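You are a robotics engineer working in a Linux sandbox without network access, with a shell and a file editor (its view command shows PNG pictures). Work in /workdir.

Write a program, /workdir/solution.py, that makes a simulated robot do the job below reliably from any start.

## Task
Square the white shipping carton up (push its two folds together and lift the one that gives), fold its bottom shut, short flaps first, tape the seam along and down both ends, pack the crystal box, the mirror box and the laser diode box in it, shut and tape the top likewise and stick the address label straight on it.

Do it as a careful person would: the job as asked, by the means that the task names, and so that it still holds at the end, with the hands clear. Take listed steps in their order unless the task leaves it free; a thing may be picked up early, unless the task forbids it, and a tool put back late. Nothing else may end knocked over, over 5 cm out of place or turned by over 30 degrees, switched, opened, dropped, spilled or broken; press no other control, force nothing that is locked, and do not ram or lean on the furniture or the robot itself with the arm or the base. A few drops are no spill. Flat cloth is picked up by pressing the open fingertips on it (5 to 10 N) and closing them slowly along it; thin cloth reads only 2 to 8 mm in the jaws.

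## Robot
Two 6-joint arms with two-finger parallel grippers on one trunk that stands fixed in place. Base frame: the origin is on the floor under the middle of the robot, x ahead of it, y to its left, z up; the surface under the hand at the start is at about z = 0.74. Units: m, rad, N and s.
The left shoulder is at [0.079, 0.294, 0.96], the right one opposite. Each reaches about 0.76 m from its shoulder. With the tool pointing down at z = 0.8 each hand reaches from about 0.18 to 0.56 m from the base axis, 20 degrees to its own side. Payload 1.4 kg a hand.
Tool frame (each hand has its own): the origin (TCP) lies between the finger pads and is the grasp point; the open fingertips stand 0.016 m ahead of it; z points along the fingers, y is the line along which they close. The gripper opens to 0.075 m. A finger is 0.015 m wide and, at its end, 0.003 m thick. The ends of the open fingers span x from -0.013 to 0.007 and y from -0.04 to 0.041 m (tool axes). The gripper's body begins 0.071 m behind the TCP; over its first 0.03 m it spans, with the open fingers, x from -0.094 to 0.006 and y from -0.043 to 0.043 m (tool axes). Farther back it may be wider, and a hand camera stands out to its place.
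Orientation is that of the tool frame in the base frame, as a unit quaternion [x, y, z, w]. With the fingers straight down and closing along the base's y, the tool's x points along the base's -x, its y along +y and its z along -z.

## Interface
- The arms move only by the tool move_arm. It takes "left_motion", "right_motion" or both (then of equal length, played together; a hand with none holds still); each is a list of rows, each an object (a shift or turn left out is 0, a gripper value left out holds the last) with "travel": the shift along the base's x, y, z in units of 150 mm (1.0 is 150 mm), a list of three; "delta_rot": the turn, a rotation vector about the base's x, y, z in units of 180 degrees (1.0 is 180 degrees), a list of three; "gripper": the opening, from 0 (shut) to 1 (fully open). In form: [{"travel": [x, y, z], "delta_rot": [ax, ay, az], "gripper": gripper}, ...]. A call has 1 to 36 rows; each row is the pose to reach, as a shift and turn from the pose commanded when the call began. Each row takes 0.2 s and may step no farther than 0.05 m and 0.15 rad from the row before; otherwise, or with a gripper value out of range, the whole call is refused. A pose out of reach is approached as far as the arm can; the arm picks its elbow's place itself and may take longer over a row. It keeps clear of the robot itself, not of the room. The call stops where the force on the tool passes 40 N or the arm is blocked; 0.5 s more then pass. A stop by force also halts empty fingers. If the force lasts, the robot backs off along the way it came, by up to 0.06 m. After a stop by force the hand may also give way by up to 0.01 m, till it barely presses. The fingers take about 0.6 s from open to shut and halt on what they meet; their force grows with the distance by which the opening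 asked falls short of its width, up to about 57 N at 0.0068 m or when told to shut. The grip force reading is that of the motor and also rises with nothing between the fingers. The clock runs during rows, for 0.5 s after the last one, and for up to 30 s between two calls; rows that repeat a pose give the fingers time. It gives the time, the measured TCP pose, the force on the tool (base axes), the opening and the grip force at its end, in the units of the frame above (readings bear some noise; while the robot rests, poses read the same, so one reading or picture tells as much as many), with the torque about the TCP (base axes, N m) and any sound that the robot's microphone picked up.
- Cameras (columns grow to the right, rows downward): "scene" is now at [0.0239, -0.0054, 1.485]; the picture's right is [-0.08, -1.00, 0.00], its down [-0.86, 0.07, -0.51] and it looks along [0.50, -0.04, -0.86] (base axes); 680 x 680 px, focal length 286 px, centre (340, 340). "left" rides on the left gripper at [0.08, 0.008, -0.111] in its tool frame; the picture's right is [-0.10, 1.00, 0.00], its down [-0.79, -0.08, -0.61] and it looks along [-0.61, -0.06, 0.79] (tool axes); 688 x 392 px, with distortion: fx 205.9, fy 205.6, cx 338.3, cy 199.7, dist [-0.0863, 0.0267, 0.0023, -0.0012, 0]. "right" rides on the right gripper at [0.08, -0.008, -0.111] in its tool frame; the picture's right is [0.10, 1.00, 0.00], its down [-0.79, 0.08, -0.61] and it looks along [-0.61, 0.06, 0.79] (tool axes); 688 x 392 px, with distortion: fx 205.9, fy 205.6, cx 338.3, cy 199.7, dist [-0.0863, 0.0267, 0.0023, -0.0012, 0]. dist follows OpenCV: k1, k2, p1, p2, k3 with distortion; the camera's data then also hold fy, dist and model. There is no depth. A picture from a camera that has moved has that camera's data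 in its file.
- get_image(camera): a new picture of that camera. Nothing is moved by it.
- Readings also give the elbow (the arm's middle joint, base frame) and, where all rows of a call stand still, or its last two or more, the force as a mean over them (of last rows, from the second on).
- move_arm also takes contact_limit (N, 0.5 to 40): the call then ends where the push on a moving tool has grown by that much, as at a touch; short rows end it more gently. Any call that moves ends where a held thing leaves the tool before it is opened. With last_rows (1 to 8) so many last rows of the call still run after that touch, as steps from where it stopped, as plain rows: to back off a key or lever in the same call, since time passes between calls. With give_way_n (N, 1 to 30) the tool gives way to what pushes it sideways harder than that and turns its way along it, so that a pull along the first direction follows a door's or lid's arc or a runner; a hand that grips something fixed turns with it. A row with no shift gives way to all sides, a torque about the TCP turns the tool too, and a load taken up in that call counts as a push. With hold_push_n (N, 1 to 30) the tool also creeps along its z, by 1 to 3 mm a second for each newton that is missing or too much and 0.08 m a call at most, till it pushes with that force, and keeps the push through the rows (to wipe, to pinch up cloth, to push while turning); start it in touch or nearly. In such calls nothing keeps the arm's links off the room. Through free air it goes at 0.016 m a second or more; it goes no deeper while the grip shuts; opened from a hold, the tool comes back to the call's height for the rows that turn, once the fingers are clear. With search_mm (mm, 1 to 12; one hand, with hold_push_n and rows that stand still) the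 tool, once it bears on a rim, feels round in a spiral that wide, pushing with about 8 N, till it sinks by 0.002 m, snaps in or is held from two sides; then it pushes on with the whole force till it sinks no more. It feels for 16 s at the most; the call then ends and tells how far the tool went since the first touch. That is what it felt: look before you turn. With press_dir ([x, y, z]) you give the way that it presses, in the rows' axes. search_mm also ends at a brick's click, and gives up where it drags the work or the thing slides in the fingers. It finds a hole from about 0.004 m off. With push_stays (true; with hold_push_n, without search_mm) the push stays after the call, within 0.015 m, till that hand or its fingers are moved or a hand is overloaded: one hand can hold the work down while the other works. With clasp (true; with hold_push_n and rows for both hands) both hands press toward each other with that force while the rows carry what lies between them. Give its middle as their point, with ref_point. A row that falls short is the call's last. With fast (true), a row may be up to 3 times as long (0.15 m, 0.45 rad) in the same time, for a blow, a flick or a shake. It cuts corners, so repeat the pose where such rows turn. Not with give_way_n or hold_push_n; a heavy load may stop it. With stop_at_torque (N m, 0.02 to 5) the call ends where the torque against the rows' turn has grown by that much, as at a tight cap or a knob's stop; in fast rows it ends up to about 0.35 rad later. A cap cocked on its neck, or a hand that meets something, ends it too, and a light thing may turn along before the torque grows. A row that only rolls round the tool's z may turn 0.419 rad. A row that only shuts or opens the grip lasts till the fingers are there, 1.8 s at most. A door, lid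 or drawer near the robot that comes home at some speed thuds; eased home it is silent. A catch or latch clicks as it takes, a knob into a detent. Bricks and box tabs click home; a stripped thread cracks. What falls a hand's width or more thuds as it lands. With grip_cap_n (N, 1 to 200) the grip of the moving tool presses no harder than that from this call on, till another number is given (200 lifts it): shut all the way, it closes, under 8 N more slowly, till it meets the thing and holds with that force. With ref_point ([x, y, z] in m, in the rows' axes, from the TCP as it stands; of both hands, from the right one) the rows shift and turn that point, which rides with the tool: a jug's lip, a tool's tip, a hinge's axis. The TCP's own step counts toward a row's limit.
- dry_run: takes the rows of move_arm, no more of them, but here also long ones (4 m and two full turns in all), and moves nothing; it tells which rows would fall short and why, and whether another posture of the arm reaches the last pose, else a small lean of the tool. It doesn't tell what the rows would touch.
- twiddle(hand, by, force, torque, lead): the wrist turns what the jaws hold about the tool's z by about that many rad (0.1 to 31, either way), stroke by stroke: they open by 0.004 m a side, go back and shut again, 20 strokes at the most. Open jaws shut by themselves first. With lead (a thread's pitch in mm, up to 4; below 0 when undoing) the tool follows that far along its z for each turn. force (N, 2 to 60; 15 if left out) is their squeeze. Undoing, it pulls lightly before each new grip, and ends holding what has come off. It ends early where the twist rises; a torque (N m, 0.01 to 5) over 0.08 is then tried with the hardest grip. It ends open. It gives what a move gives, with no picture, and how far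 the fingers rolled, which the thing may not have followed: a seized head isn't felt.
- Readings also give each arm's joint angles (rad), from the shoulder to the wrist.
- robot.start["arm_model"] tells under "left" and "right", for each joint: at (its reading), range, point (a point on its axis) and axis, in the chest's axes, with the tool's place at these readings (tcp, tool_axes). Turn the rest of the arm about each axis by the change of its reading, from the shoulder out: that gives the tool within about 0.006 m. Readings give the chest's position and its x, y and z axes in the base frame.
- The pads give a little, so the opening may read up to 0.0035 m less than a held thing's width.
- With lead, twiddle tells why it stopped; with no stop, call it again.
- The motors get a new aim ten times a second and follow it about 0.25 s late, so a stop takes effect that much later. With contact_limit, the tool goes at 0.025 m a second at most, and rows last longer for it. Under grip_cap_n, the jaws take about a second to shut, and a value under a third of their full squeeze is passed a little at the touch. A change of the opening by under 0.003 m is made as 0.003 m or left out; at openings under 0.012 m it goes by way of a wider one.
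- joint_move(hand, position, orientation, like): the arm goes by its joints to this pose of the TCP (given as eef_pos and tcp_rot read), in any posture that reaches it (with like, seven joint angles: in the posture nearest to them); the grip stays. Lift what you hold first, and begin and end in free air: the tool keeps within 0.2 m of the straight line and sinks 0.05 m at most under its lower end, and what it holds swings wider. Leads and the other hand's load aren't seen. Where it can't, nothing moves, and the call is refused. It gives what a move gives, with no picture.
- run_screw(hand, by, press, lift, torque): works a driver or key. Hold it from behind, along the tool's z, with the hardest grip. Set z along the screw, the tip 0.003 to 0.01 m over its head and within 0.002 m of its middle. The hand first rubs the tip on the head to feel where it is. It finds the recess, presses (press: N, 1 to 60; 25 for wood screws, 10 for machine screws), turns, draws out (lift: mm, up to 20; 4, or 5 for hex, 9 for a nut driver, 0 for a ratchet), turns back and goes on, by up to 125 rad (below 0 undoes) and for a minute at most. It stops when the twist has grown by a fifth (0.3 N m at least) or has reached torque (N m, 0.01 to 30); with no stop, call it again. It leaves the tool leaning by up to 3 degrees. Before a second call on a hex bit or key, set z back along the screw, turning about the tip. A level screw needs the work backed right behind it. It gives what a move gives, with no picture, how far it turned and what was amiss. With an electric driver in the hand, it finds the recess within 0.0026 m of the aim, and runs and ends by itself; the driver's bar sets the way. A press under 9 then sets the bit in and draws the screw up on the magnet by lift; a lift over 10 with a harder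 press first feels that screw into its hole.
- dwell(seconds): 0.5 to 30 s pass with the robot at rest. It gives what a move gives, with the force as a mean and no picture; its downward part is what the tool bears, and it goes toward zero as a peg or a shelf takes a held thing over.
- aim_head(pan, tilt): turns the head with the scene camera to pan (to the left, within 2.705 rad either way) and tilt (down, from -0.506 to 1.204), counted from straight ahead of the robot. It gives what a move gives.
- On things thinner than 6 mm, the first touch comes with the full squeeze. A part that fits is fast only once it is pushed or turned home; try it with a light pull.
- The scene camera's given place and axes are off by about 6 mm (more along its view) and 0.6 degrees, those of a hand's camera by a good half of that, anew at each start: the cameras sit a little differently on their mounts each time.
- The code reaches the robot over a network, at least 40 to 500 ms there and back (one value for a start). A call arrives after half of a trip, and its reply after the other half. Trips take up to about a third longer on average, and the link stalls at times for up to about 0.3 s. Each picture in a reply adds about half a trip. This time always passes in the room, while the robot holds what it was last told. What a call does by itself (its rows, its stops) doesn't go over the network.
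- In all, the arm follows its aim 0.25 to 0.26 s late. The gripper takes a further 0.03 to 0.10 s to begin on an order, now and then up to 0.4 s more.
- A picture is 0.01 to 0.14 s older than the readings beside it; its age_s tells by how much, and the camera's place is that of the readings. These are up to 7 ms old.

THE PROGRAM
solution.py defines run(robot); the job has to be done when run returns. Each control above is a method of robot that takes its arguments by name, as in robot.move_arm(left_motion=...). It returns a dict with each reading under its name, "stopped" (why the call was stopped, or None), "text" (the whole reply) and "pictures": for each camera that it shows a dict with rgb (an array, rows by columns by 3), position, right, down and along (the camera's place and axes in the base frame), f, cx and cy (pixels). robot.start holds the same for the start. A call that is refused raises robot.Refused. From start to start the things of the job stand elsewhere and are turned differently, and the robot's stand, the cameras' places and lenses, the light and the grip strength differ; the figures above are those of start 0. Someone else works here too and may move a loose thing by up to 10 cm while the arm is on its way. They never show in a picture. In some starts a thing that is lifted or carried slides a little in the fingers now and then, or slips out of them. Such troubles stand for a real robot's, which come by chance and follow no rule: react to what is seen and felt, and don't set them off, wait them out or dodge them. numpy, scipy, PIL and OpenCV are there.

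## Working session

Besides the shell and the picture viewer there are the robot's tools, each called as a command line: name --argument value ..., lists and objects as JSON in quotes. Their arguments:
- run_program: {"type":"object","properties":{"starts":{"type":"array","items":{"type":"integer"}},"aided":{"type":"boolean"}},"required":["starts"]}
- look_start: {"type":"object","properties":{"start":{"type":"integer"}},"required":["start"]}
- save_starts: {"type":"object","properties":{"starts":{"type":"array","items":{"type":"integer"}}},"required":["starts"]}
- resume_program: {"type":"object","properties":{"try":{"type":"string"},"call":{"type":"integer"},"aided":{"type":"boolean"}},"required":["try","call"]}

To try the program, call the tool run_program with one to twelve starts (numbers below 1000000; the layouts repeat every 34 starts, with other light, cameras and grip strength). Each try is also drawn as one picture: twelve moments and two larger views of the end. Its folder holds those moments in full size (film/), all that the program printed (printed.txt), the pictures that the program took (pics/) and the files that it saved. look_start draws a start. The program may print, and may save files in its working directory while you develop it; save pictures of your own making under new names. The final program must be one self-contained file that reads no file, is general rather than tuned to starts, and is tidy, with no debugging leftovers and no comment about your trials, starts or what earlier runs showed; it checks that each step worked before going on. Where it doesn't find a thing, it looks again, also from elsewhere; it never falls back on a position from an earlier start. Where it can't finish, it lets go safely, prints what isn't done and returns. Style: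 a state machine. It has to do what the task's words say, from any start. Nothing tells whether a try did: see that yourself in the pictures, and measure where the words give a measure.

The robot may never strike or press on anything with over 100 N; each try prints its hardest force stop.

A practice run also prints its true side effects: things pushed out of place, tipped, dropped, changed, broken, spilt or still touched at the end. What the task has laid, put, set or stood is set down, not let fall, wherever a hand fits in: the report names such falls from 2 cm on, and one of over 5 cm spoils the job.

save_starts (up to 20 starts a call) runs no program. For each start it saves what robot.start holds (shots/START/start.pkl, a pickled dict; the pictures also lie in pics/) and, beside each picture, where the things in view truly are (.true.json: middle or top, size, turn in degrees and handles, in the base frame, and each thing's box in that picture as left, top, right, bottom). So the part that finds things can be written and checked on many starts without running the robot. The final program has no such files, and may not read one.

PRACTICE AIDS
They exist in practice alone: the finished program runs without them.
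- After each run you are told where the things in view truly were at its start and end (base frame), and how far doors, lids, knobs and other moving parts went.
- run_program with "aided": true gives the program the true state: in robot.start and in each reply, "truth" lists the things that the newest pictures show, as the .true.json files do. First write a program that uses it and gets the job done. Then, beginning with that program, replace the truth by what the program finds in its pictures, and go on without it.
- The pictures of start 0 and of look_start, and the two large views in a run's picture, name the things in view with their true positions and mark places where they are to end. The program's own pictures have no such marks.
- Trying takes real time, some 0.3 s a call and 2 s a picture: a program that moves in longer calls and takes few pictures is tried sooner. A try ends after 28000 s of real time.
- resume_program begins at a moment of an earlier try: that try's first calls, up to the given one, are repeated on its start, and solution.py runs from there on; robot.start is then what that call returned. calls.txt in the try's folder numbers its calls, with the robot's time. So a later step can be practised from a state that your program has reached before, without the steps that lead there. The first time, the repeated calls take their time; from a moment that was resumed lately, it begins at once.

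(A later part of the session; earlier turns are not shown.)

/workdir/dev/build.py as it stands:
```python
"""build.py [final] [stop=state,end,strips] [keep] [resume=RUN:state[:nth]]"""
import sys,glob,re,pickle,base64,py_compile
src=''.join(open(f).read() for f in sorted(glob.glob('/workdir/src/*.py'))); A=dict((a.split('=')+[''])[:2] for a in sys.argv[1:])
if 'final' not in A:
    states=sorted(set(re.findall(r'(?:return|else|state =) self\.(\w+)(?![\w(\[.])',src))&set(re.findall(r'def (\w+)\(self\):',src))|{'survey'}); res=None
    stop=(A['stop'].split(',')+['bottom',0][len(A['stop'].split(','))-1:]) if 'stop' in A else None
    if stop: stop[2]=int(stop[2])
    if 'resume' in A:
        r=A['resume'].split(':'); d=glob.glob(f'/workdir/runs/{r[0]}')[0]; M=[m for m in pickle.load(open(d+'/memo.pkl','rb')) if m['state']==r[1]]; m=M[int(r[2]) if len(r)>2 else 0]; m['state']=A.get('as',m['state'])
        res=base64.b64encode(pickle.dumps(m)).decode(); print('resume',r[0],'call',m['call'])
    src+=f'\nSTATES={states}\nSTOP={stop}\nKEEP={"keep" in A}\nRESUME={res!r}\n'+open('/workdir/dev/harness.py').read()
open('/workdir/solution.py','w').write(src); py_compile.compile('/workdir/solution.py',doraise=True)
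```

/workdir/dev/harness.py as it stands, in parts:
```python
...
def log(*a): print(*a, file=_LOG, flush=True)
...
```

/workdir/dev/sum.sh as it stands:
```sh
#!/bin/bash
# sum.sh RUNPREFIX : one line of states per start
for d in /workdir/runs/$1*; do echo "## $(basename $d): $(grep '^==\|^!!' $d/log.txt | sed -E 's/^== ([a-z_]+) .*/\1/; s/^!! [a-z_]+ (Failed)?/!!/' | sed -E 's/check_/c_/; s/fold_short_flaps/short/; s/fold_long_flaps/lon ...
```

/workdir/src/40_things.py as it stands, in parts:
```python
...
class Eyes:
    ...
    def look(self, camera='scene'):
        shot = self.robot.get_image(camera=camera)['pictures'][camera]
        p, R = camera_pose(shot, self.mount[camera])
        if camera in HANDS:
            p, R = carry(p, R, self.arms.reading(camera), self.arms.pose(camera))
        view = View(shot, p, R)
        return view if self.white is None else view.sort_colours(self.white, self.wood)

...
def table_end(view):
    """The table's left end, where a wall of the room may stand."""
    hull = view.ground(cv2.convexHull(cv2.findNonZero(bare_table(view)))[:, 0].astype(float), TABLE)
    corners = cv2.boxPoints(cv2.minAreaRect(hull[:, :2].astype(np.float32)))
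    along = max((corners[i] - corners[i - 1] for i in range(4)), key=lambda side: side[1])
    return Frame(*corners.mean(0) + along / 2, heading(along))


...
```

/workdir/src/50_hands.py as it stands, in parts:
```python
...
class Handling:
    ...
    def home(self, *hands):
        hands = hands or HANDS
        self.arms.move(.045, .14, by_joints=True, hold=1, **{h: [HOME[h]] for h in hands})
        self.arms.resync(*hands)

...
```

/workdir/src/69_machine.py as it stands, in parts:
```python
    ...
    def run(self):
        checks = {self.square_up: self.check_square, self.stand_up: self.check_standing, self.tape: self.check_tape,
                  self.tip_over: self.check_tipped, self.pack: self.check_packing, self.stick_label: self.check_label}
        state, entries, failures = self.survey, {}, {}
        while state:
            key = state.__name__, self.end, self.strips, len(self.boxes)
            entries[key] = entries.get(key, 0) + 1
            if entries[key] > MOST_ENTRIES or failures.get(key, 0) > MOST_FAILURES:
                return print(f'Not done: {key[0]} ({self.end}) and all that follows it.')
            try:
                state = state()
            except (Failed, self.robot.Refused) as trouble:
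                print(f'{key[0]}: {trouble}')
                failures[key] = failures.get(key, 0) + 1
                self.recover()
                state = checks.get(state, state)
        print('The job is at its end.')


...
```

```bash
cd /workdir; grep "square_up:137[0-9]\|== square" runs/147_start108/log.txt | sed 's/square_up://; s/ LAG[0-9]*//g; s/ a0//g' | cut -c1-140 | tail -32
```

```text
== square_up bottom call 93 t 140 | 
  98 [149] 1370 l e[-5,6,0] a1 F[3,-5,-7] g0 m45 r e[0,-14,-2] a3 F[0,2,1] g75 m34   | C[0.423, -0.078, 0.743] y-91 t1 w2
  99 [151] 1372 l e[-5,4,1] a1 F[3,-10,-6] g0 m45 r e[1,4,-1] a2 F[0,6,1] g75 m37   | C[0.423, -0.078, 0.753] y-91 t4 w2
  100 [154] 1372 l e[-5,1,2] a3 F[3,-19,-6] g0 m45 r e[6,11,7] a5 F[0,17,-3] g75 m37   | C[0.425, -0.077, 0.756] y-90 t6 w2
  101 [156] 1372 l e[-5,4,1] a2 F[3,-11,-6] g0 m45 r e[3,3,0] a3 F[0,7,0] g75 m36   | C[0.424, -0.077, 0.758] y-90 t7 w2
  102 [158] 1373 l e[-6,5,0] a2 F[3,-6,-6] g0 m45 r e[1,-43,-2] a9 F[0,7,-1] g75 m31   | C[0.423, -0.074, 0.774] y-91 t16 w2
  103 [163] 1370 l e[-6,7,-1] a2 F[4,-7,-7] g0 m40 r e[2,-14,1] a3 F[0,2,-1] g75 m34   | C[0.424, -0.078, 0.744] y-91 t1 w2
  104 [165] 1372 l e[-6,5,0] a2 F[3,-11,-6] g0 m40 r e[-1,4,-2] a2 F[0,6,1] g75 m37   | C[0.423, -0.078, 0.752] y-91 t4 w2
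  105 [168] 1372 l e[-6,3,2] a2 F[3,-21,-6] g0 m40 r e[6,11,6] a5 F[0,17,-3] g75 m37   | C[0.425, -0.077, 0.755] y-90 t5 w2
  106 [170] 1372 l e[-6,5,0] a2 F[3,-12,-6] g0 m40 r e[4,4,1] a3 F[0,7,0] g75 m36   | C[0.424, -0.077, 0.758] y-90 t7 w2
  107 [172] 1373 l e[-5,5,0] a2 F[3,-6,-6] g0 m45 r e[1,-43,-1] a10 F[0,7,-1] g75 m31   | C[0.423, -0.074, 0.775] y-91 t16 w2
  108 [177] 1370 l e[-4,7,-1] a1 F[3,-6,-6] g0 m34 r e[1,-13,1] a3 F[0,2,-1] g75 m34   | C[0.425, -0.078, 0.745] y-91 t1 w2
  109 [179] 1372 l e[-1,5,0] F[2,-9,-4] g0 m34 r e[2,2,0] a2 F[0,6,0] g75 m36   | C[0.428, -0.077, 0.76] y-91 t7 w2
  110 [182] 1372 l e[-1,2,2] a1 F[1,-20,-3] g0 m34 r e[9,11,11] a7 F[0,19,-5] g75 m36   | C[0.43, -0.075, 0.764] y-90 t9 w2
  111 [185] 1372 l e[1,5,0] a1 F[2,-11,-4] g0 m34 r e[6,1,2] a3 F[0,7,0] g75 m36   | C[0.43, -0.075, 0.765] y-91 t10 w2
  112 [187] 1373 l e[2,5,0] a1 F[1,-4,-3] g0 m45 r e[2,-43,-1] a9 F[0,7,-1] g75 m31   | C[0.429, -0.074, 0.775] y-92 t16 w2
  113 [191] 1377 l e[2,6,-1] a1 F[1,-2,-3] g0 m45 r e[0,2,3] a1 F[0,0,-2] g75 m40   | C[0.425, -0.095, 0.742] y-91 t0 w2
== square_up bottom call 123 t 205 | C[0.425, -0.095, 0.742] y-91 t0 w2
  128 [216] 1370 l e[-5,7,-1] a2 F[3,-5,-7] g0 m46 r e[2,-14,-1] a3 F[0,2,1] g75 m34   | C[0.425, -0.08, 0.743] y-91 t0 w2
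  129 [217] 1372 l e[-5,5,1] a1 F[3,-10,-7] g0 m46 r e[1,5,-1] a2 F[0,6,1] g75 m37   | C[0.425, -0.079, 0.752] y-91 t4 w2
  130 [220] 1372 l e[-5,2,2] a2 F[3,-19,-6] g0 m46 r e[7,12,8] a5 F[0,17,-4] g75 m37   | C[0.427, -0.078, 0.755] y-90 t6 w2
  131 [222] 1372 l e[-5,4,0] a1 F[3,-11,-6] g0 m46 r e[3,4,0] a3 F[0,7,0] g75 m36   | C[0.426, -0.078, 0.757] y-91 t7 w2
  132 [225] 1373 l e[-5,6,0] a2 F[3,-7,-7] g0 m46 r e[1,-42,-2] a9 F[0,7,-1] g75 m31   | C[0.424, -0.075, 0.774] y-91 t16 w2
  133 [230] 1370 l e[-6,7,-1] a2 F[4,-7,-7] g0 m40 r e[2,-13,2] a3 F[0,2,-1] g75 m34   | C[0.426, -0.079, 0.743] y-91 t1 w2
  134 [232] 1372 l e[-6,6,0] a2 F[4,-12,-7] g0 m40 r e[0,5,-1] a2 F[0,6,1] g75 m37   | C[0.425, -0.079, 0.752] y-91 t4 w2
  135 [234] 1372 l e[-6,3,2] a2 F[3,-21,-6] g0 m40 r e[5,15,8] a6 F[0,16,-4] g75 m37   | C[0.427, -0.078, 0.743] y-90 t1 w18
  136 [237] 1372 l e[-5,4,0] a2 F[3,-11,-5] g0 m40 r e[3,7,1] a4 F[0,6,0] g75 m36   | C[0.427, -0.08, 0.743] y-91 t1 w20
  137 [239] 1373 l e[-4,4,0] a2 F[2,-5,-5] g0 m46 r e[2,-21,-3] a5 F[0,3,0] g75 m31   | C[0.426, -0.082, 0.743] y-92 t0 w46
  138 [243] 1379 l e[-3,4,0] a1 F[2,-4,-5] g0 m46 r e[4,-12,2] a3 F[0,2,-2] g75 m19   | C[0.426, -0.083, 0.744] y-92 t1 w88
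```

```bash
cd /workdir; cat > src/68_exp.py <<'E'

    def exp(self):
        self.home()
        self.table_end = table_end(self.eyes.look())
        log('end', self.table_end.pose)
        return self.pack
E
python3 dev/build.py resume=140_start64:pack:4 as=exp stop=fold_short_flaps,top,0
```

```text
resume 140_start64 call 447
```

resume_program --try "140_start64" --call 427 --aided true

```text
start 64: the program ran to its end; ended at 907 s after 24 calls; force stops 0; side effects: none; picture: runs/148_start64/film.png
truly, at the start (base frame, m): white shipping carton middle [0.46, -0.092, 0.742], turned -83.0 degrees; crystal box middle [0.415, 0.219, 0.757], turned -165.0 degrees; white shipping carton inside top [0.416, -0.098, 0.818], turned -83.0 degrees; mirror box middle [0.327, 0.182, 0.757], turned -108.0 degrees; laser diode box middle [0.435, 0.098, 0.755], turned -30.0 degrees; address label middle [0.602, 0.1, 0.815], turned -103.0 degrees; white shipping carton back bottom flap middle [0.39, -0.252, 0.751], turned to 0.0 degrees (shut 90.0, open 0.0); white shipping carton front bottom flap middle [0.372, -0.103, 0.742], turned to 0.0 degrees (shut 90.0, open 0.0); white shipping carton left bottom flap middle [0.372, -0.068, 0.748], turned to 0.0 degrees (shut 90.0, open 0.0); white shipping carton back wall middle [0.479, -0.241, 0.751], turned to 178.0 degrees (shut 90.0, open 0.0); white shipping carton left wall middle [0.456, -0.058, 0.748], turned to 2.0 degrees (shut 90.0, open 0.0); white shipping carton back top flap middle [0.567, -0.23, 0.751], turned to 0.0 degrees (shut 90.0, open 0.0); white shipping carton front top flap middle [0.548, -0.082, 0.742], turned to 0.0 degrees (shut 90.0, open 0.0); white shipping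 carton left top flap middle [0.54, -0.047, 0.748], turned to 0.0 degrees (shut 90.0, open 0.0); red tape gun middle [0.45, -0.479, 0.769], turned 4.0 degrees; label feeder middle [0.627, 0.094, 0.777], turned -103.0 degrees
truly, at the end (base frame, m): white shipping carton middle [0.311, -0.066, 0.792], turned 90.0 degrees; crystal box middle [0.428, -0.033, 0.764], turned -1.0 degrees; mirror box middle [0.379, -0.125, 0.765], turned -90.0 degrees; laser diode box middle [0.367, -0.05, 0.761], turned 178.0 degrees; address label middle [0.602, 0.1, 0.815], turned -103.0 degrees; red tape gun middle [0.381, -0.556, 0.769], turned -110.0 degrees; white shipping carton right top flap middle [0.388, 0.048, 0.877], turned to -1.5 degrees (shut 90.0, open 0.0); white shipping carton right wall middle [0.388, 0.047, 0.792], turned to 89.5 degrees (shut 90.0, open 0.0); white shipping carton left top flap middle [0.389, -0.176, 0.877], turned to 1.2 degrees (shut 90.0, open 0.0); white shipping carton front top flap middle [0.311, -0.066, 0.881], turned to -0.7 degrees (shut 90.0, open 0.0); white shipping carton left wall middle [0.389, -0.177, 0.792], turned to 89.5 degrees (shut 90.0, open 0.0); white shipping carton right bottom flap middle [0.388, 0.009, 0.746], turned to 89.8 degrees (shut 90.0, open 0.0)
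truly, parts that move: white shipping carton back bottom flap turns from 90 (shut) to 0 (open) degrees: 0 at the start, -21 to 90.3 on the way, 90.1 at the end; white shipping carton front bottom flap turns from 90 (shut) to 0 (open) degrees: 0 at the start, -10.3 to 90.3 on the way, 90.1 at the end; white shipping carton left bottom flap turns from 90 (shut) to 0 (open) degrees: 0 at the start, -1.4 to 98.5 on the way, 89.8 at the end; white shipping carton back wall turns from 90 (shut) to 0 (open) degrees: 178 at the start, 45 to 178 on the way, 90.5 at the end; white shipping carton left wall turns from 90 (shut) to 0 (open) degrees: 2 at the start, 2 to 135 on the way, 89.5 at the end; white shipping carton back top flap turns from 90 (shut) to 0 (open) degrees: 0 at the start, -19.8 to 11.7 on the way, 1.1 at the end; white shipping carton front top flap turns from 90 (shut) to 0 (open) degrees: 0 at the start, -10.1 to 4.9 on the way, -0.7 at the end; white shipping carton left top flap turns from 90 (shut) to 0 (open) degrees: 0 at the start, 0 to 5 on the way, 1.2 at the end
The job is at its end.
```

```bash
cd /workdir; grep -v ODD runs/148_start64/log.txt | sed 's/ LAG[0-9]*//g; s/ a0//g' | cut -c1-110 | head -50; rm src/68_exp.py; python3 dev/build.py resume=140_start70:slide_flat
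```

```text
  448 [863] home:864<exp:1796 l e[1,0,1] F[0,0,-1] g75 m13 r e[-1,1,0] F[0,0,0] g74 m15   | C[0.312, -0.069, 0
end [ 0.58244026  0.42780042 89.78582764]
== pack top call 449 t 863 | C[0.312, -0.069, 0.792] y91 t90
  ? find_carton 0.103 up False ('(0.389,-0.068,0.4)', 90.0) T(0.236,-0.070,181.0)
  ? find_box laser diode box (0.319,0.385,33.3) T(0.236,-0.070,181.0)
    room 0.007282591464252584
  452 [866] take:882<take_box:1075 l e[1,-4,4] a1 F[1,2,-3] g75 m47   | C[0.312, -0.069, 0.792] y91 t90
  453 [868] take:883<take_box:1075 l e[2,-4,4] a1 F[1,2,-4] g75 m29   | C[0.312, -0.069, 0.792] y91 t90
  ? refine (0.317,0.389,32.1) T(0.236,-0.070,181.0)
  455 [871] take:888<take_box:1075 l e[4,-5,5] a1 F[1,3,-8] g75 m23   | C[0.312, -0.069, 0.792] y91 t90
  456 [874] take:891<take_box:1075 l e[1,1,2] F[0,0,-2] g48 m23   | C[0.312, -0.069, 0.792] y91 t90
  457 [875] pack:1683 l e[-3,-1,-2] a1 F[0,0,1] g47 m23 H[14,-1,13] gf10   | C[0.312, -0.069, 0.792] y91 t90
  ? find_carton 0.103 up False ('(0.388,-0.068,-0.3)', 90.0) T(0.236,-0.070,181.0)
  459 [882] pack:1689 l e[-3,3,-1] F[0,0,0] g47 m38 H[20,-5,6] gf10   | C[0.312, -0.069, 0.792] y91 t90 w90
  460 [885] pack:1692 l e[0,1,1] F[0,0,0] g47 m23 H[21,-1,8] gf11   | C[0.312, -0.069, 0.792] y91 t90 w90
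  461 [886] pack:1693 l e[0,1,1] F[0,0,0] g47 m23 H[21,-2,8] gf10   | C[0.312, -0.069, 0.792] y91 t90 w90
  462 [888] pack:1693 l e[0,-1,1] F[0,0,-1] g47 m28 H[19,-2,7] gf10   | C[0.312, -0.069, 0.792] y91 t90 w90
  463 [890] pack:1693 l e[1,-1,8] a1 F[0,0,-3] g47 m33 H[19,-1,7] gf10   | C[0.312, -0.069, 0.792] y91 t90 w90
  464 [891] pack:1694 l e[0,0,2] F[0,0,-2] g47 m34 H[18,-2,7] gf10   | C[0.311, -0.067, 0.792] y90 t90 w90
  465 [893] pack:1698 l e[0,-1,1] F[0,0,0] g55 m34   | C[0.311, -0.067, 0.792] y90 t90 w90
  466 [898] pack:1699 l e[-1,-2,-2] a1 F[0,0,1] g55 m38   | C[0.311, -0.066, 0.792] y90 t90 w90
== check_packing top call 466 t 898 | C[0.311, -0.066, 0.792] y90 t90 w90
  467 [900] check_packing:1706 l e[-1,3,0] F[0,-1,0] g55 m54   | C[0.311, -0.066, 0.792] y90 t90 w90
  469 [903] check_packing:1708 l e[1,1,0] F[0,0,0] g55 m39   | C[0.311, -0.066, 0.792] y90 t90 w90
  470 [907] home:864<check_packing:1709 l e[1,-1,1] a1 F[0,0,-1] g55 m13   | C[0.311, -0.066, 0.792] y90 t90 w
== fold_short_flaps top call 471 t 907 | C[0.311, -0.066, 0.792] y90 t90 w90
END C[0.311, -0.066, 0.792] y90 t90 w90 {'left': [0.1, 1.6, -0.1, 1.0, 0.9, 0.4, 5.2, -5.1, 6.5], 'right': [0.
resume 140_start70 call 75
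```

```bash
cd /workdir && ls src dev && wc -l src/*.py && python3 dev/build.py && ls -d runs/* 2>/dev/null | tail -3; ls | head -30
```

```text
dev:
aid.py
b.sh
build.py
cal1.py
cal2.py
cam.py
cm.py
core.py
dr.sh
dv.py
e1.py
e10.py
e11.py
e12.py
e13.py
e14.py
e15.py
e16.py
e17.py
e18.py
e19.py
e2.py
e20.py
e21.py
e3.py
e4.py
e5.py
e6.py
e7.py
e8.py
e9.py
ed.py
fb.py
fc.py
fc2.py
feed.sh
ff.sh
flip.py
gun.py
harness.py
hc.py
hc10.py
hc2.py
hc3.py
hc4.py
hc5.py
hc6.py
hc7.py
hc8.py
hc9.py
held.py
held2.py
k.py
k1.py
keep.py
kl.py
lay.py
lg.sh
lib.py
mk.sh
mkr.sh
mock.py
mock_extra.py
pf.py
pk.py
post.py
pv.py
r1.py
roll.sh
s1.py
s2.py
scan.sh
sf.sh
shear.py
sheet.py
spots.py
sum.sh
t.py
tables.pkl
tables.py
tile.py
tp.py
vt.py
wall.py
x1.py
zl.py

src:
00_base.py
10_kin.py
20_arms.py
30_view.py
40_things.py
50_hands.py
60_job.py
62_setup.py
64_tape.py
69_machine.py
   80 src/00_base.py
   63 src/10_kin.py
  202 src/20_arms.py
  213 src/30_view.py
  266 src/40_things.py
  103 src/50_hands.py
   82 src/60_job.py
  502 src/62_setup.py
  282 src/64_tape.py
   32 src/69_machine.py
 1825 total
runs/146_start108
runs/147_start108
runs/148_start64
__pycache__
dev
pics
runs
shots
solution.py
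src
start0
tab.py
```

run_program --starts '[104,101,151,160,125,137]' --aided true

```text
start 104: the program ran to its end; ended at 1714 s after 915 calls; force stops 0; side effects: none; picture: runs/149_start104/film.png
truly, at the start (base frame, m): crystal box middle [0.487, 0.108, 0.757], turned 2.0 degrees; white shipping carton inside top [0.414, -0.269, 0.818], turned -132.0 degrees; mirror box middle [0.476, -0.053, 0.757], turned -175.0 degrees; laser diode box middle [0.346, -0.086, 0.755], turned -66.0 degrees; address label middle [0.57, -0.101, 0.815], turned -139.0 degrees; white shipping carton back bottom flap middle [0.281, -0.351, 0.751], turned to 0.0 degrees (shut 90.0, open 0.0); white shipping carton right bottom flap middle [0.261, -0.379, 0.744], turned to -0.0 degrees (shut 90.0, open 0.0); white shipping carton front bottom flap middle [0.382, -0.239, 0.742], turned to 0.0 degrees (shut 90.0, open 0.0); white shipping carton back wall middle [0.347, -0.41, 0.751], turned to 178.0 degrees (shut 90.0, open 0.0); white shipping carton left bottom flap middle [0.408, -0.216, 0.748], turned to 0.0 degrees (shut 90.0, open 0.0); white shipping carton left wall middle [0.471, -0.273, 0.748], turned to 2.0 degrees (shut 90.0, open 0.0); white shipping carton back top flap middle [0.413, -0.47, 0.751], turned to 0.0 degrees (shut 90.0, open 0.0); white shipping carton front top flap middle [0.514, -0.358, 0.742], turned to 0.0 degrees (shut 90.0, open 0.0); white shipping carton left top flap middle [0.534, -0.329, 0.748], turned to 0.0 degrees (shut 90.0, open 0.0); label feeder middle [0.587, -0.12, 0.777], turned -139.0 degrees; red tape gun middle [0.013, -0.526, 0.769], turned -30.0 degrees
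truly, at the end (base frame, m): white shipping carton middle [0.29, -0.062, 0.866], turned -93.0 degrees; crystal box middle [0.493, 0.09, 0.757], turned 90.0 degrees; white shipping carton inside top [0.366, -0.066, 0.911], turned -93.0 degrees; mirror box middle [0.544, 0.196, 0.757], turned -128.0 degrees; laser diode box middle [0.613, 0.074, 0.755], turned -88.0 degrees; address label middle [0.57, -0.101, 0.815], turned -139.0 degrees; red tape gun middle [0.227, -0.548, 0.769], turned -130.0 degrees; white shipping carton left wall middle [0.372, 0.045, 0.866], turned to 89.5 degrees (shut 90.0, open 0.0); white shipping carton left bottom flap middle [0.37, 0.007, 0.913], turned to 90.0 degrees (shut 90.0, open 0.0); leaflet middle [0.461, -0.667, 0.873], turned -135.0 degrees; white shipping carton right wall middle [0.361, -0.178, 0.866], turned to 89.5 degrees (shut 90.0, open 0.0); white shipping carton left top flap middle [0.372, 0.045, 0.782], turned to 0.1 degrees (shut 90.0, open 0.0); white shipping carton right bottom flap middle [0.363, -0.14, 0.913], turned to 90.0 degrees (shut 90.0, open 0.0); white shipping carton front bottom flap middle [0.328, -0.064, 0.917], turned to 90.3 degrees (shut 90.0, open 0.0); white shipping carton right top flap middle [0.361, -0.178, 0.782], turned to -0.1 degrees (shut 90.0, open 0.0); white shipping carton back bottom flap middle [0.405, -0.069, 0.917], turned to 90.3 degrees (shut 90.0, open 0.0)
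truly, parts that move: white shipping carton back bottom flap turns from 90 (shut) to 0 (open) degrees: 0 at the start, -21.9 to 90.3 on the way, 90.3 at the end; white shipping carton right bottom flap turns from 90 (shut) to 0 (open) degrees: -0 at the start, -0 to 105.2 on the way, 90 at the end; white shipping carton front bottom flap turns from 90 (shut) to 0 (open) degrees: 0 at the start, 0 to 90.3 on the way, 90.3 at the end; white shipping carton back wall turns from 90 (shut) to 0 (open) degrees: 178 at the start, 45 to 178 on the way, 90.5 at the end; white shipping carton left bottom flap turns from 90 (shut) to 0 (open) degrees: 0 at the start, 0 to 101 on the way, 90 at the end; white shipping carton left wall turns from 90 (shut) to 0 (open) degrees: 2 at the start, 2 to 135 on the way, 89.5 at the end; white shipping carton back top flap turns from 90 (shut) to 0 (open) degrees: 0 at the start, 0 to 6.3 on the way, 1 at the end; white shipping carton front top flap turns from 90 (shut) to 0 (open) degrees: 0 at the start, -5 to 4.3 on the way, 0.2 at the end
survey: the table with the carton is not in view
tape: the arm was stopped (stopped in row 24 (right hand): the held thing left the tool; the commanded pose is now the measured one)
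tape: the arm was stopped (stopped in row 25 (right hand): the held thing left the tool; the commanded pose is now the measured one)
tape: the tape gun had to be dragged within reach
tape: the arm was stopped (stopped in row 4 (right hand): the held thing left the tool; the commanded pose is now the measured one)
Not done: tape (bottom) and all that follows it.

start 101: the program ran to its end; ended at 1646 s after 815 calls; force stops 0; side effects: none; picture: runs/149_start101/film.png
truly, at the start (base frame, m): crystal box middle [0.469, -0.038, 0.757], turned -64.0 degrees; white shipping carton inside top [0.355, -0.165, 0.818], turned -160.0 degrees; mirror box middle [0.407, 0.016, 0.757], turned 141.0 degrees; laser diode box middle [0.551, 0.163, 0.755], turned 34.0 degrees; address label middle [0.615, -0.052, 0.815], turned -114.0 degrees; white shipping carton back bottom flap middle [0.199, -0.175, 0.751], turned to 0.0 degrees (shut 90.0, open 0.0); white shipping carton back wall middle [0.23, -0.258, 0.751], turned to 178.0 degrees (shut 90.0, open 0.0); white shipping carton left bottom flap middle [0.374, -0.115, 0.748], turned to 0.0 degrees (shut 90.0, open 0.0); white shipping carton front bottom flap middle [0.34, -0.123, 0.742], turned to 0.0 degrees (shut 90.0, open 0.0); white shipping carton right bottom flap middle [0.168, -0.191, 0.744], turned to -0.0 degrees (shut 90.0, open 0.0); white shipping carton left wall middle [0.404, -0.195, 0.748], turned to 2.0 degrees (shut 90.0, open 0.0); white shipping carton back top flap middle [0.261, -0.342, 0.751], turned to 0.0 degrees (shut 90.0, open 0.0); white shipping carton front top flap middle [0.401, -0.29, 0.742], turned to 0.0 degrees (shut 90.0, open 0.0); white shipping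 carton left top flap middle [0.433, -0.274, 0.748], turned to 0.0 degrees (shut 90.0, open 0.0); label feeder middle [0.639, -0.063, 0.777], turned -114.0 degrees; red tape gun middle [0.175, -0.482, 0.769], turned -16.0 degrees
truly, at the end (base frame, m): white shipping carton middle [0.502, -0.15, 0.792], turned -96.0 degrees; address label middle [0.458, -0.15, 0.845], turned 177.0 degrees; red tape gun middle [0.169, -0.51, 0.769], turned -7.0 degrees; leaflet middle [0.54, -0.514, 0.873], turned -135.0 degrees; white shipping carton right wall middle [0.414, -0.254, 0.792], turned to 89.4 degrees (shut 90.0, open 0.0); white shipping carton right top flap middle [0.417, -0.216, 0.839], turned to 89.9 degrees (shut 90.0, open 0.0); white shipping carton back top flap middle [0.387, -0.139, 0.843], turned to 90.2 degrees (shut 90.0, open 0.0); white shipping carton back wall middle [0.349, -0.135, 0.792], turned to 90.6 degrees (shut 90.0, open 0.0); white shipping carton left wall middle [0.437, -0.032, 0.792], turned to 89.4 degrees (shut 90.0, open 0.0); white shipping carton front top flap middle [0.464, -0.146, 0.843], turned to 90.2 degrees (shut 90.0, open 0.0); white shipping carton left top flap middle [0.434, -0.07, 0.839], turned to 89.9 degrees (shut 90.0, open 0.0)
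truly, parts that move: white shipping carton back bottom flap turns from 90 (shut) to 0 (open) degrees: 0 at the start, -21.5 to 90.3 on the way, 90 at the end; white shipping carton back wall turns from 90 (shut) to 0 (open) degrees: 178 at the start, 45 to 178 on the way, 90.6 at the end; white shipping carton left bottom flap turns from 90 (shut) to 0 (open) degrees: 0 at the start, -0.2 to 101.4 on the way, 89.7 at the end; white shipping carton front bottom flap turns from 90 (shut) to 0 (open) degrees: 0 at the start, -2.6 to 90.3 on the way, 90 at the end; white shipping carton right bottom flap turns from 90 (shut) to 0 (open) degrees: -0 at the start, -0 to 102.5 on the way, 89.8 at the end; white shipping carton left wall turns from 90 (shut) to 0 (open) degrees: 2 at the start, 2 to 135 on the way, 89.4 at the end; white shipping carton back top flap turns from 90 (shut) to 0 (open) degrees: 0 at the start, -21.3 to 90.3 on the way, 90.2 at the end; white shipping carton front top flap turns from 90 (shut) to 0 (open) degrees: 0 at the start, -10.1 to 90.3 on the way, 90.2 at the end
tape: the tape gun had to be dragged within reach
pack: the arm was stopped (stopped in row 4 (left hand): the arm was blocked; the commanded pose is now the measured one)
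The job is at its end.

start 151: the program ran to its end; ended at 1264 s after 647 calls; force stops 0; side effects: none; picture: runs/149_start151/film.png
truly, at the start (base frame, m): white shipping carton middle [0.314, -0.025, 0.742], turned -68.0 degrees; crystal box middle [0.375, 0.176, 0.757], turned -33.0 degrees; white shipping carton inside top [0.272, -0.042, 0.818], turned -68.0 degrees; mirror box middle [0.252, 0.403, 0.757], turned 21.0 degrees; laser diode box middle [0.23, 0.186, 0.755], turned 171.0 degrees; address label middle [0.412, 0.32, 0.815], turned -95.0 degrees; white shipping carton left wall middle [0.301, 0.008, 0.748], turned to 2.0 degrees (shut 90.0, open 0.0); white shipping carton left bottom flap middle [0.222, -0.024, 0.748], turned to 0.0 degrees (shut 90.0, open 0.0); white shipping carton front bottom flap middle [0.231, -0.058, 0.742], turned to 0.0 degrees (shut 90.0, open 0.0); white shipping carton left top flap middle [0.379, 0.039, 0.748], turned to 0.0 degrees (shut 90.0, open 0.0); white shipping carton front top flap middle [0.396, 0.008, 0.742], turned to 0.0 degrees (shut 90.0, open 0.0); white shipping carton back wall middle [0.369, -0.164, 0.751], turned to 178.0 degrees (shut 90.0, open 0.0); white shipping carton back bottom flap middle [0.287, -0.197, 0.751], turned to 0.0 degrees (shut 90.0, open 0.0); label feeder middle [0.437, 0.318, 0.777], turned -95.0 degrees; white shipping carton back top flap middle [0.452, -0.131, 0.751], turned to 0.0 degrees (shut 90.0, open 0.0); red tape gun middle [0.342, -0.363, 0.769], turned -10.0 degrees
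truly, at the end (base frame, m): white shipping carton middle [0.513, -0.144, 0.792], turned -96.0 degrees; address label middle [0.465, -0.143, 0.845], turned 173.0 degrees; red tape gun middle [0.337, -0.363, 0.769], turned -11.0 degrees; label feeder middle [0.437, 0.318, 0.777], turned -95.0 degrees; white shipping carton right wall middle [0.425, -0.247, 0.792], turned to 89.9 degrees (shut 90.0, open 0.0); white shipping carton right top flap middle [0.429, -0.209, 0.839], turned to 89.8 degrees (shut 90.0, open 0.0); white shipping carton back top flap middle [0.398, -0.132, 0.843], turned to 90.1 degrees (shut 90.0, open 0.0); white shipping carton back wall middle [0.36, -0.128, 0.792], turned to 90.1 degrees (shut 90.0, open 0.0)
truly, parts that move: white shipping carton left wall turns from 90 (shut) to 0 (open) degrees: 2 at the start, 2 to 135 on the way, 89.9 at the end; white shipping carton left bottom flap turns from 90 (shut) to 0 (open) degrees: 0 at the start, -0.6 to 93.5 on the way, 89.7 at the end; white shipping carton front bottom flap turns from 90 (shut) to 0 (open) degrees: 0 at the start, -1 to 90.3 on the way, 90 at the end; white shipping carton left top flap turns from 90 (shut) to 0 (open) degrees: 0 at the start, -0.6 to 98.9 on the way, 89.8 at the end; white shipping carton front top flap turns from 90 (shut) to 0 (open) degrees: 0 at the start, -10.5 to 90.3 on the way, 90.1 at the end; white shipping carton back wall turns from 90 (shut) to 0 (open) degrees: 178 at the start, 45 to 178 on the way, 90.1 at the end; white shipping carton back bottom flap turns from 90 (shut) to 0 (open) degrees: 0 at the start, -21.2 to 90.3 on the way, 90 at the end; white shipping carton back top flap turns from 90 (shut) to 0 (open) degrees: 0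 at the start, -20.9 to 90.3 on the way, 90.1 at the end
The job is at its end.

start 160: the program ran to its end; ended at 1240 s after 645 calls; force stops 0; side effects: none; picture: runs/149_start160/film.png
truly, at the start (base frame, m): white shipping carton middle [0.319, 0.002, 0.742], turned -69.0 degrees; crystal box middle [0.339, 0.307, 0.757], turned 72.0 degrees; white shipping carton inside top [0.277, -0.013, 0.818], turned -69.0 degrees; mirror box middle [0.391, 0.2, 0.757], turned -175.0 degrees; laser diode box middle [0.228, 0.179, 0.755], turned 152.0 degrees; address label middle [0.49, 0.161, 0.815], turned -76.0 degrees; white shipping carton front bottom flap middle [0.236, -0.029, 0.742], turned to 0.0 degrees (shut 90.0, open 0.0); white shipping carton left bottom flap middle [0.227, 0.005, 0.748], turned to 0.0 degrees (shut 90.0, open 0.0); white shipping carton left wall middle [0.307, 0.035, 0.748], turned to 2.0 degrees (shut 90.0, open 0.0); white shipping carton back bottom flap middle [0.289, -0.169, 0.751], turned to 0.0 degrees (shut 90.0, open 0.0); white shipping carton back wall middle [0.372, -0.138, 0.751], turned to 178.0 degrees (shut 90.0, open 0.0); white shipping carton left top flap middle [0.386, 0.065, 0.748], turned to 0.0 degrees (shut 90.0, open 0.0); white shipping carton front top flap middle [0.402, 0.034, 0.742], turned to 0.0 degrees (shut 90.0, open 0.0); white shipping carton back top flap middle [0.455, -0.107, 0.751], turned to 0.0 degrees (shut 90.0, open 0.0); label feeder middle [0.516, 0.167, 0.777], turned -76.0 degrees
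truly, at the end (base frame, m): white shipping carton middle [0.509, -0.148, 0.792], turned -95.0 degrees; address label middle [0.462, -0.145, 0.845], turned 177.0 degrees; red tape gun middle [0.362, -0.469, 0.769], turned 30.0 degrees; white shipping carton right wall middle [0.423, -0.252, 0.792], turned to 90.6 degrees (shut 90.0, open 0.0); white shipping carton right top flap middle [0.427, -0.214, 0.839], turned to 89.8 degrees (shut 90.0, open 0.0); label feeder middle [0.515, 0.167, 0.777], turned -76.0 degrees; white shipping carton back top flap middle [0.394, -0.137, 0.843], turned to 90.1 degrees (shut 90.0, open 0.0); white shipping carton back wall middle [0.356, -0.134, 0.792], turned to 89.4 degrees (shut 90.0, open 0.0)
truly, parts that move: white shipping carton front bottom flap turns from 90 (shut) to 0 (open) degrees: 0 at the start, -1.5 to 90.3 on the way, 90 at the end; white shipping carton left bottom flap turns from 90 (shut) to 0 (open) degrees: 0 at the start, -0.4 to 90.3 on the way, 89.7 at the end; white shipping carton left wall turns from 90 (shut) to 0 (open) degrees: 2 at the start, 2 to 135 on the way, 90.6 at the end; white shipping carton back bottom flap turns from 90 (shut) to 0 (open) degrees: 0 at the start, -22.8 to 90.3 on the way, 90 at the end; white shipping carton back wall turns from 90 (shut) to 0 (open) degrees: 178 at the start, 45 to 178 on the way, 89.4 at the end; white shipping carton left top flap turns from 90 (shut) to 0 (open) degrees: 0 at the start, -1.8 to 97.5 on the way, 89.8 at the end; white shipping carton front top flap turns from 90 (shut) to 0 (open) degrees: 0 at the start, -10.1 to 90.3 on the way, 90.1 at the end; white shipping carton back top flap turns from 90 (shut) to 0 (open) degrees: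 0 at the start, -22 to 90.3 on the way, 90.1 at the end
The job is at its end.

start 125: the program ran to its end; ended at 1431 s after 699 calls; force stops 0; side effects: none; picture: runs/149_start125/film.png
truly, at the start (base frame, m): white shipping carton middle [0.395, -0.004, 0.742], turned -113.0 degrees; crystal box middle [0.351, 0.317, 0.757], turned 160.0 degrees; white shipping carton inside top [0.354, 0.013, 0.818], turned -113.0 degrees; mirror box middle [0.438, 0.241, 0.757], turned -12.0 degrees; laser diode box middle [0.276, 0.195, 0.755], turned -55.0 degrees; address label middle [0.53, 0.256, 0.815], turned -91.0 degrees; white shipping carton front bottom flap middle [0.313, 0.03, 0.742], turned to 0.0 degrees (shut 90.0, open 0.0); white shipping carton back bottom flap middle [0.255, -0.108, 0.751], turned to 0.0 degrees (shut 90.0, open 0.0); white shipping carton left bottom flap middle [0.33, 0.061, 0.748], turned to 0.0 degrees (shut 90.0, open 0.0); white shipping carton back wall middle [0.337, -0.142, 0.751], turned to 178.0 degrees (shut 90.0, open 0.0); white shipping carton left wall middle [0.408, 0.028, 0.748], turned to 2.0 degrees (shut 90.0, open 0.0); white shipping carton front top flap middle [0.477, -0.039, 0.742], turned to 0.0 degrees (shut 90.0, open 0.0); white shipping carton left top flap middle [0.487, -0.005, 0.748], turned to 0.0 degrees (shut 90.0, open 0.0); white shipping carton back top flap middle [0.419, -0.177, 0.751], turned to 0.0 degrees (shut 90.0, open 0.0); label feeder middle [0.556, 0.256, 0.777], turned -91.0 degrees; leaflet middle [0.676, -0.064, 0.873], turned -87.0 degrees
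truly, at the end (base frame, m): white shipping carton middle [0.52, -0.143, 0.792], turned -98.0 degrees; address label middle [0.472, -0.141, 0.845], turned 173.0 degrees; red tape gun middle [0.452, -0.42, 0.769], turned 21.0 degrees; white shipping carton right wall middle [0.429, -0.244, 0.792], turned to 90.1 degrees (shut 90.0, open 0.0); white shipping carton right top flap middle [0.434, -0.206, 0.839], turned to 89.7 degrees (shut 90.0, open 0.0); label feeder middle [0.556, 0.256, 0.777], turned -91.0 degrees; white shipping carton back top flap middle [0.406, -0.127, 0.843], turned to 90.0 degrees (shut 90.0, open 0.0); white shipping carton back wall middle [0.368, -0.122, 0.792], turned to 89.9 degrees (shut 90.0, open 0.0)
truly, parts that move: white shipping carton front bottom flap turns from 90 (shut) to 0 (open) degrees: 0 at the start, -10.1 to 90.3 on the way, 90 at the end; white shipping carton back bottom flap turns from 90 (shut) to 0 (open) degrees: 0 at the start, -21.6 to 90.3 on the way, 90 at the end; white shipping carton left bottom flap turns from 90 (shut) to 0 (open) degrees: 0 at the start, -0.5 to 94.5 on the way, 89.7 at the end; white shipping carton back wall turns from 90 (shut) to 0 (open) degrees: 178 at the start, 45 to 178 on the way, 89.9 at the end; white shipping carton left wall turns from 90 (shut) to 0 (open) degrees: 2 at the start, 2 to 135 on the way, 90.1 at the end; white shipping carton front top flap turns from 90 (shut) to 0 (open) degrees: 0 at the start, -10.7 to 90.2 on the way, 90 at the end; white shipping carton left top flap turns from 90 (shut) to 0 (open) degrees: 0 at the start, 0 to 98 on the way, 89.7 at the end; white shipping carton back top flap turns from 90 (shut) to 0 (open) degrees: 0 at the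 start, -21.1 to 90.3 on the way, 90 at the end
square_up: the fold did not give
return_gun: the arm was stopped (stopped in row 4 (right hand): the held thing left the tool; the commanded pose is now the measured one)
The job is at its end.

start 137: the program ran to its end; ended at 1686 s after 737 calls; force stops 0; side effects: none; picture: runs/149_start137/film.png
truly, at the start (base frame, m): white shipping carton middle [0.477, -0.109, 0.742], turned -76.0 degrees; crystal box middle [0.322, 0.25, 0.757], turned 158.0 degrees; white shipping carton inside top [0.434, -0.12, 0.818], turned -76.0 degrees; mirror box middle [0.473, 0.154, 0.757], turned 129.0 degrees; laser diode box middle [0.307, 0.017, 0.755], turned 83.0 degrees; address label middle [0.586, 0.11, 0.815], turned -108.0 degrees; white shipping carton left bottom flap middle [0.386, -0.096, 0.748], turned to 0.0 degrees (shut 90.0, open 0.0); white shipping carton front bottom flap middle [0.391, -0.131, 0.742], turned to 0.0 degrees (shut 90.0, open 0.0); white shipping carton left wall middle [0.468, -0.075, 0.748], turned to 2.0 degrees (shut 90.0, open 0.0); white shipping carton back bottom flap middle [0.427, -0.276, 0.751], turned to 0.0 degrees (shut 90.0, open 0.0); white shipping carton back wall middle [0.513, -0.254, 0.751], turned to 178.0 degrees (shut 90.0, open 0.0); white shipping carton left top flap middle [0.551, -0.054, 0.748], turned to 0.0 degrees (shut 90.0, open 0.0); white shipping carton front top flap middle [0.563, -0.087, 0.742], turned to 0.0 degrees (shut 90.0, open 0.0); white shipping carton back top flap middle [0.599, -0.233, 0.751], turned to 0.0 degrees (shut 90.0, open 0.0); label feeder middle [0.61, 0.102, 0.777], turned -108.0 degrees;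 red tape gun middle [0.472, -0.453, 0.769], turned 19.0 degrees
truly, at the end (base frame, m): white shipping carton middle [0.513, -0.144, 0.792], turned -95.0 degrees; address label middle [0.463, -0.138, 0.845], turned 176.0 degrees; red tape gun middle [0.48, -0.456, 0.769], turned 18.0 degrees; white shipping carton right wall middle [0.426, -0.249, 0.792], turned to 89.6 degrees (shut 90.0, open 0.0); white shipping carton right top flap middle [0.429, -0.211, 0.839], turned to 89.8 degrees (shut 90.0, open 0.0); white shipping carton back top flap middle [0.397, -0.135, 0.843], turned to 90.1 degrees (shut 90.0, open 0.0); white shipping carton back wall middle [0.359, -0.132, 0.792], turned to 90.4 degrees (shut 90.0, open 0.0); white shipping carton left wall middle [0.445, -0.026, 0.792], turned to 89.6 degrees (shut 90.0, open 0.0)
truly, parts that move: white shipping carton left bottom flap turns from 90 (shut) to 0 (open) degrees: 0 at the start, -0.5 to 96.6 on the way, 89.7 at the end; white shipping carton front bottom flap turns from 90 (shut) to 0 (open) degrees: 0 at the start, -0.1 to 90.3 on the way, 90 at the end; white shipping carton left wall turns from 90 (shut) to 0 (open) degrees: 2 at the start, 2 to 135 on the way, 89.6 at the end; white shipping carton back bottom flap turns from 90 (shut) to 0 (open) degrees: 0 at the start, -21.7 to 90.3 on the way, 90 at the end; white shipping carton back wall turns from 90 (shut) to 0 (open) degrees: 178 at the start, 45 to 178 on the way, 90.4 at the end; white shipping carton left top flap turns from 90 (shut) to 0 (open) degrees: 0 at the start, -0.5 to 99.4 on the way, 89.8 at the end; white shipping carton front top flap turns from 90 (shut) to 0 (open) degrees: 0 at the start, -10.4 to 90.3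 on the way, 90.1 at the end; white shipping carton back top flap turns from 90 (shut) to 0 (open) degrees: 0 at the start, -21.7 to 90.3 on the way, 90.1 at the end
tape: the arm was stopped (stopped in row 20 (right hand): the held thing left the tool; the commanded pose is now the measured one)
tape: the tape gun had to be dragged within reach
tape: the arm was stopped (stopped in row 31 (right hand): the held thing left the tool; the commanded pose is now the measured one)
The job is at its end.
```

```bash
cd /workdir && dev/sum.sh 149
```

```text
## 149_start101:  survey make_roomx3 clear_gun slide_flatx5 square_up c_square stand_up c_standing short long tape !!('the tape gun had to be dragged within reach') c_tape TAPED TIPPED pack !!('the arm was stopped (stopped in row 4 (left hand): the arm was blo c_packing PACKED short long TAPED FINISHED
taped 0.00 0.00; taped 1.00 1.00; taped 1.00 1.00; taped 1.00 1.00; taped 1.00 1.00; askew 2.50 0.00; 
## 149_start104:  survey !!('the table with the carton is not in view') survey make_roomx4 clear_gun slide_flatx5 square_up c_square stand_up c_standing short long tape !!('the arm was stopped (stopped in row 24 (right hand): the held thin c_tape tape !!('the arm was stopped (stopped in row 25 (right hand): the held thin c_tape tape !!('the tape gun had to be dragged within reach') c_tape tape !!('the arm was stopped (stopped in row 4 (right hand): the held thing c_tape tape c_tape tape c_tape tape c_tape tape c_tape tape c_tape tape c_tape tape c_tape tape c_tape
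taped 0.00 0.00; taped 1.00 0.55; taped 1.00 0.48; taped 1.00 0.54; taped 1.00 0.56; taped 1.00 0.53; taped 1.00 0.50; taped 1.00 0.56; taped 1.00 0.50; taped 1.00 0.47; taped 1.00 0.52; taped 1.00 0.44; 
## 149_start125:  START !!('the fold did not give') c_square slide_flat square_up c_square stand_up c_standing short long TAPED TIPPED PACKED short long TAPED return_gun !!('the arm was stopped (stopped in row 4 (right hand): the held thing FINISHED
taped 1.00 1.00; taped 1.00 1.00; taped 1.00 1.00; taped 1.00 1.00; askew 0.78 0.00; 
## 149_start137:  survey make_roomx2 clear_gun slide_flatx2 square_up c_square stand_up c_standing short long tape c_tape turnx3 tape !!('the arm was stopped (stopped in row 20 (right hand): the held thin c_tape tape !!('the tape gun had to be dragged within reach') c_tape tape !!('the arm was stopped (stopped in row 31 (right hand): the held thin c_tape tape c_tape TIPPED PACKED short long TAPED FINISHED
taped 1.00 1.00; taped 0.33 0.00; taped 0.33 0.00; taped 0.33 0.00; taped 1.00 1.00; taped 1.00 1.00; taped 1.00 1.00; askew 0.16 0.00; 
## 149_start151:  START c_square stand_up c_standing short long TAPED TIPPED PACKED short long TAPED FINISHED
taped 1.00 1.00; taped 1.00 1.00; taped 1.00 1.00; taped 1.00 1.00; askew -1.09 0.00; 
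## 149_start160:  START c_square stand_up c_standing short long TAPED TIPPED PACKED short long TAPED FINISHED
taped 1.00 1.00; taped 1.00 1.00; taped 1.00 1.00; taped 1.00 1.00; askew 1.39 0.00; 
```

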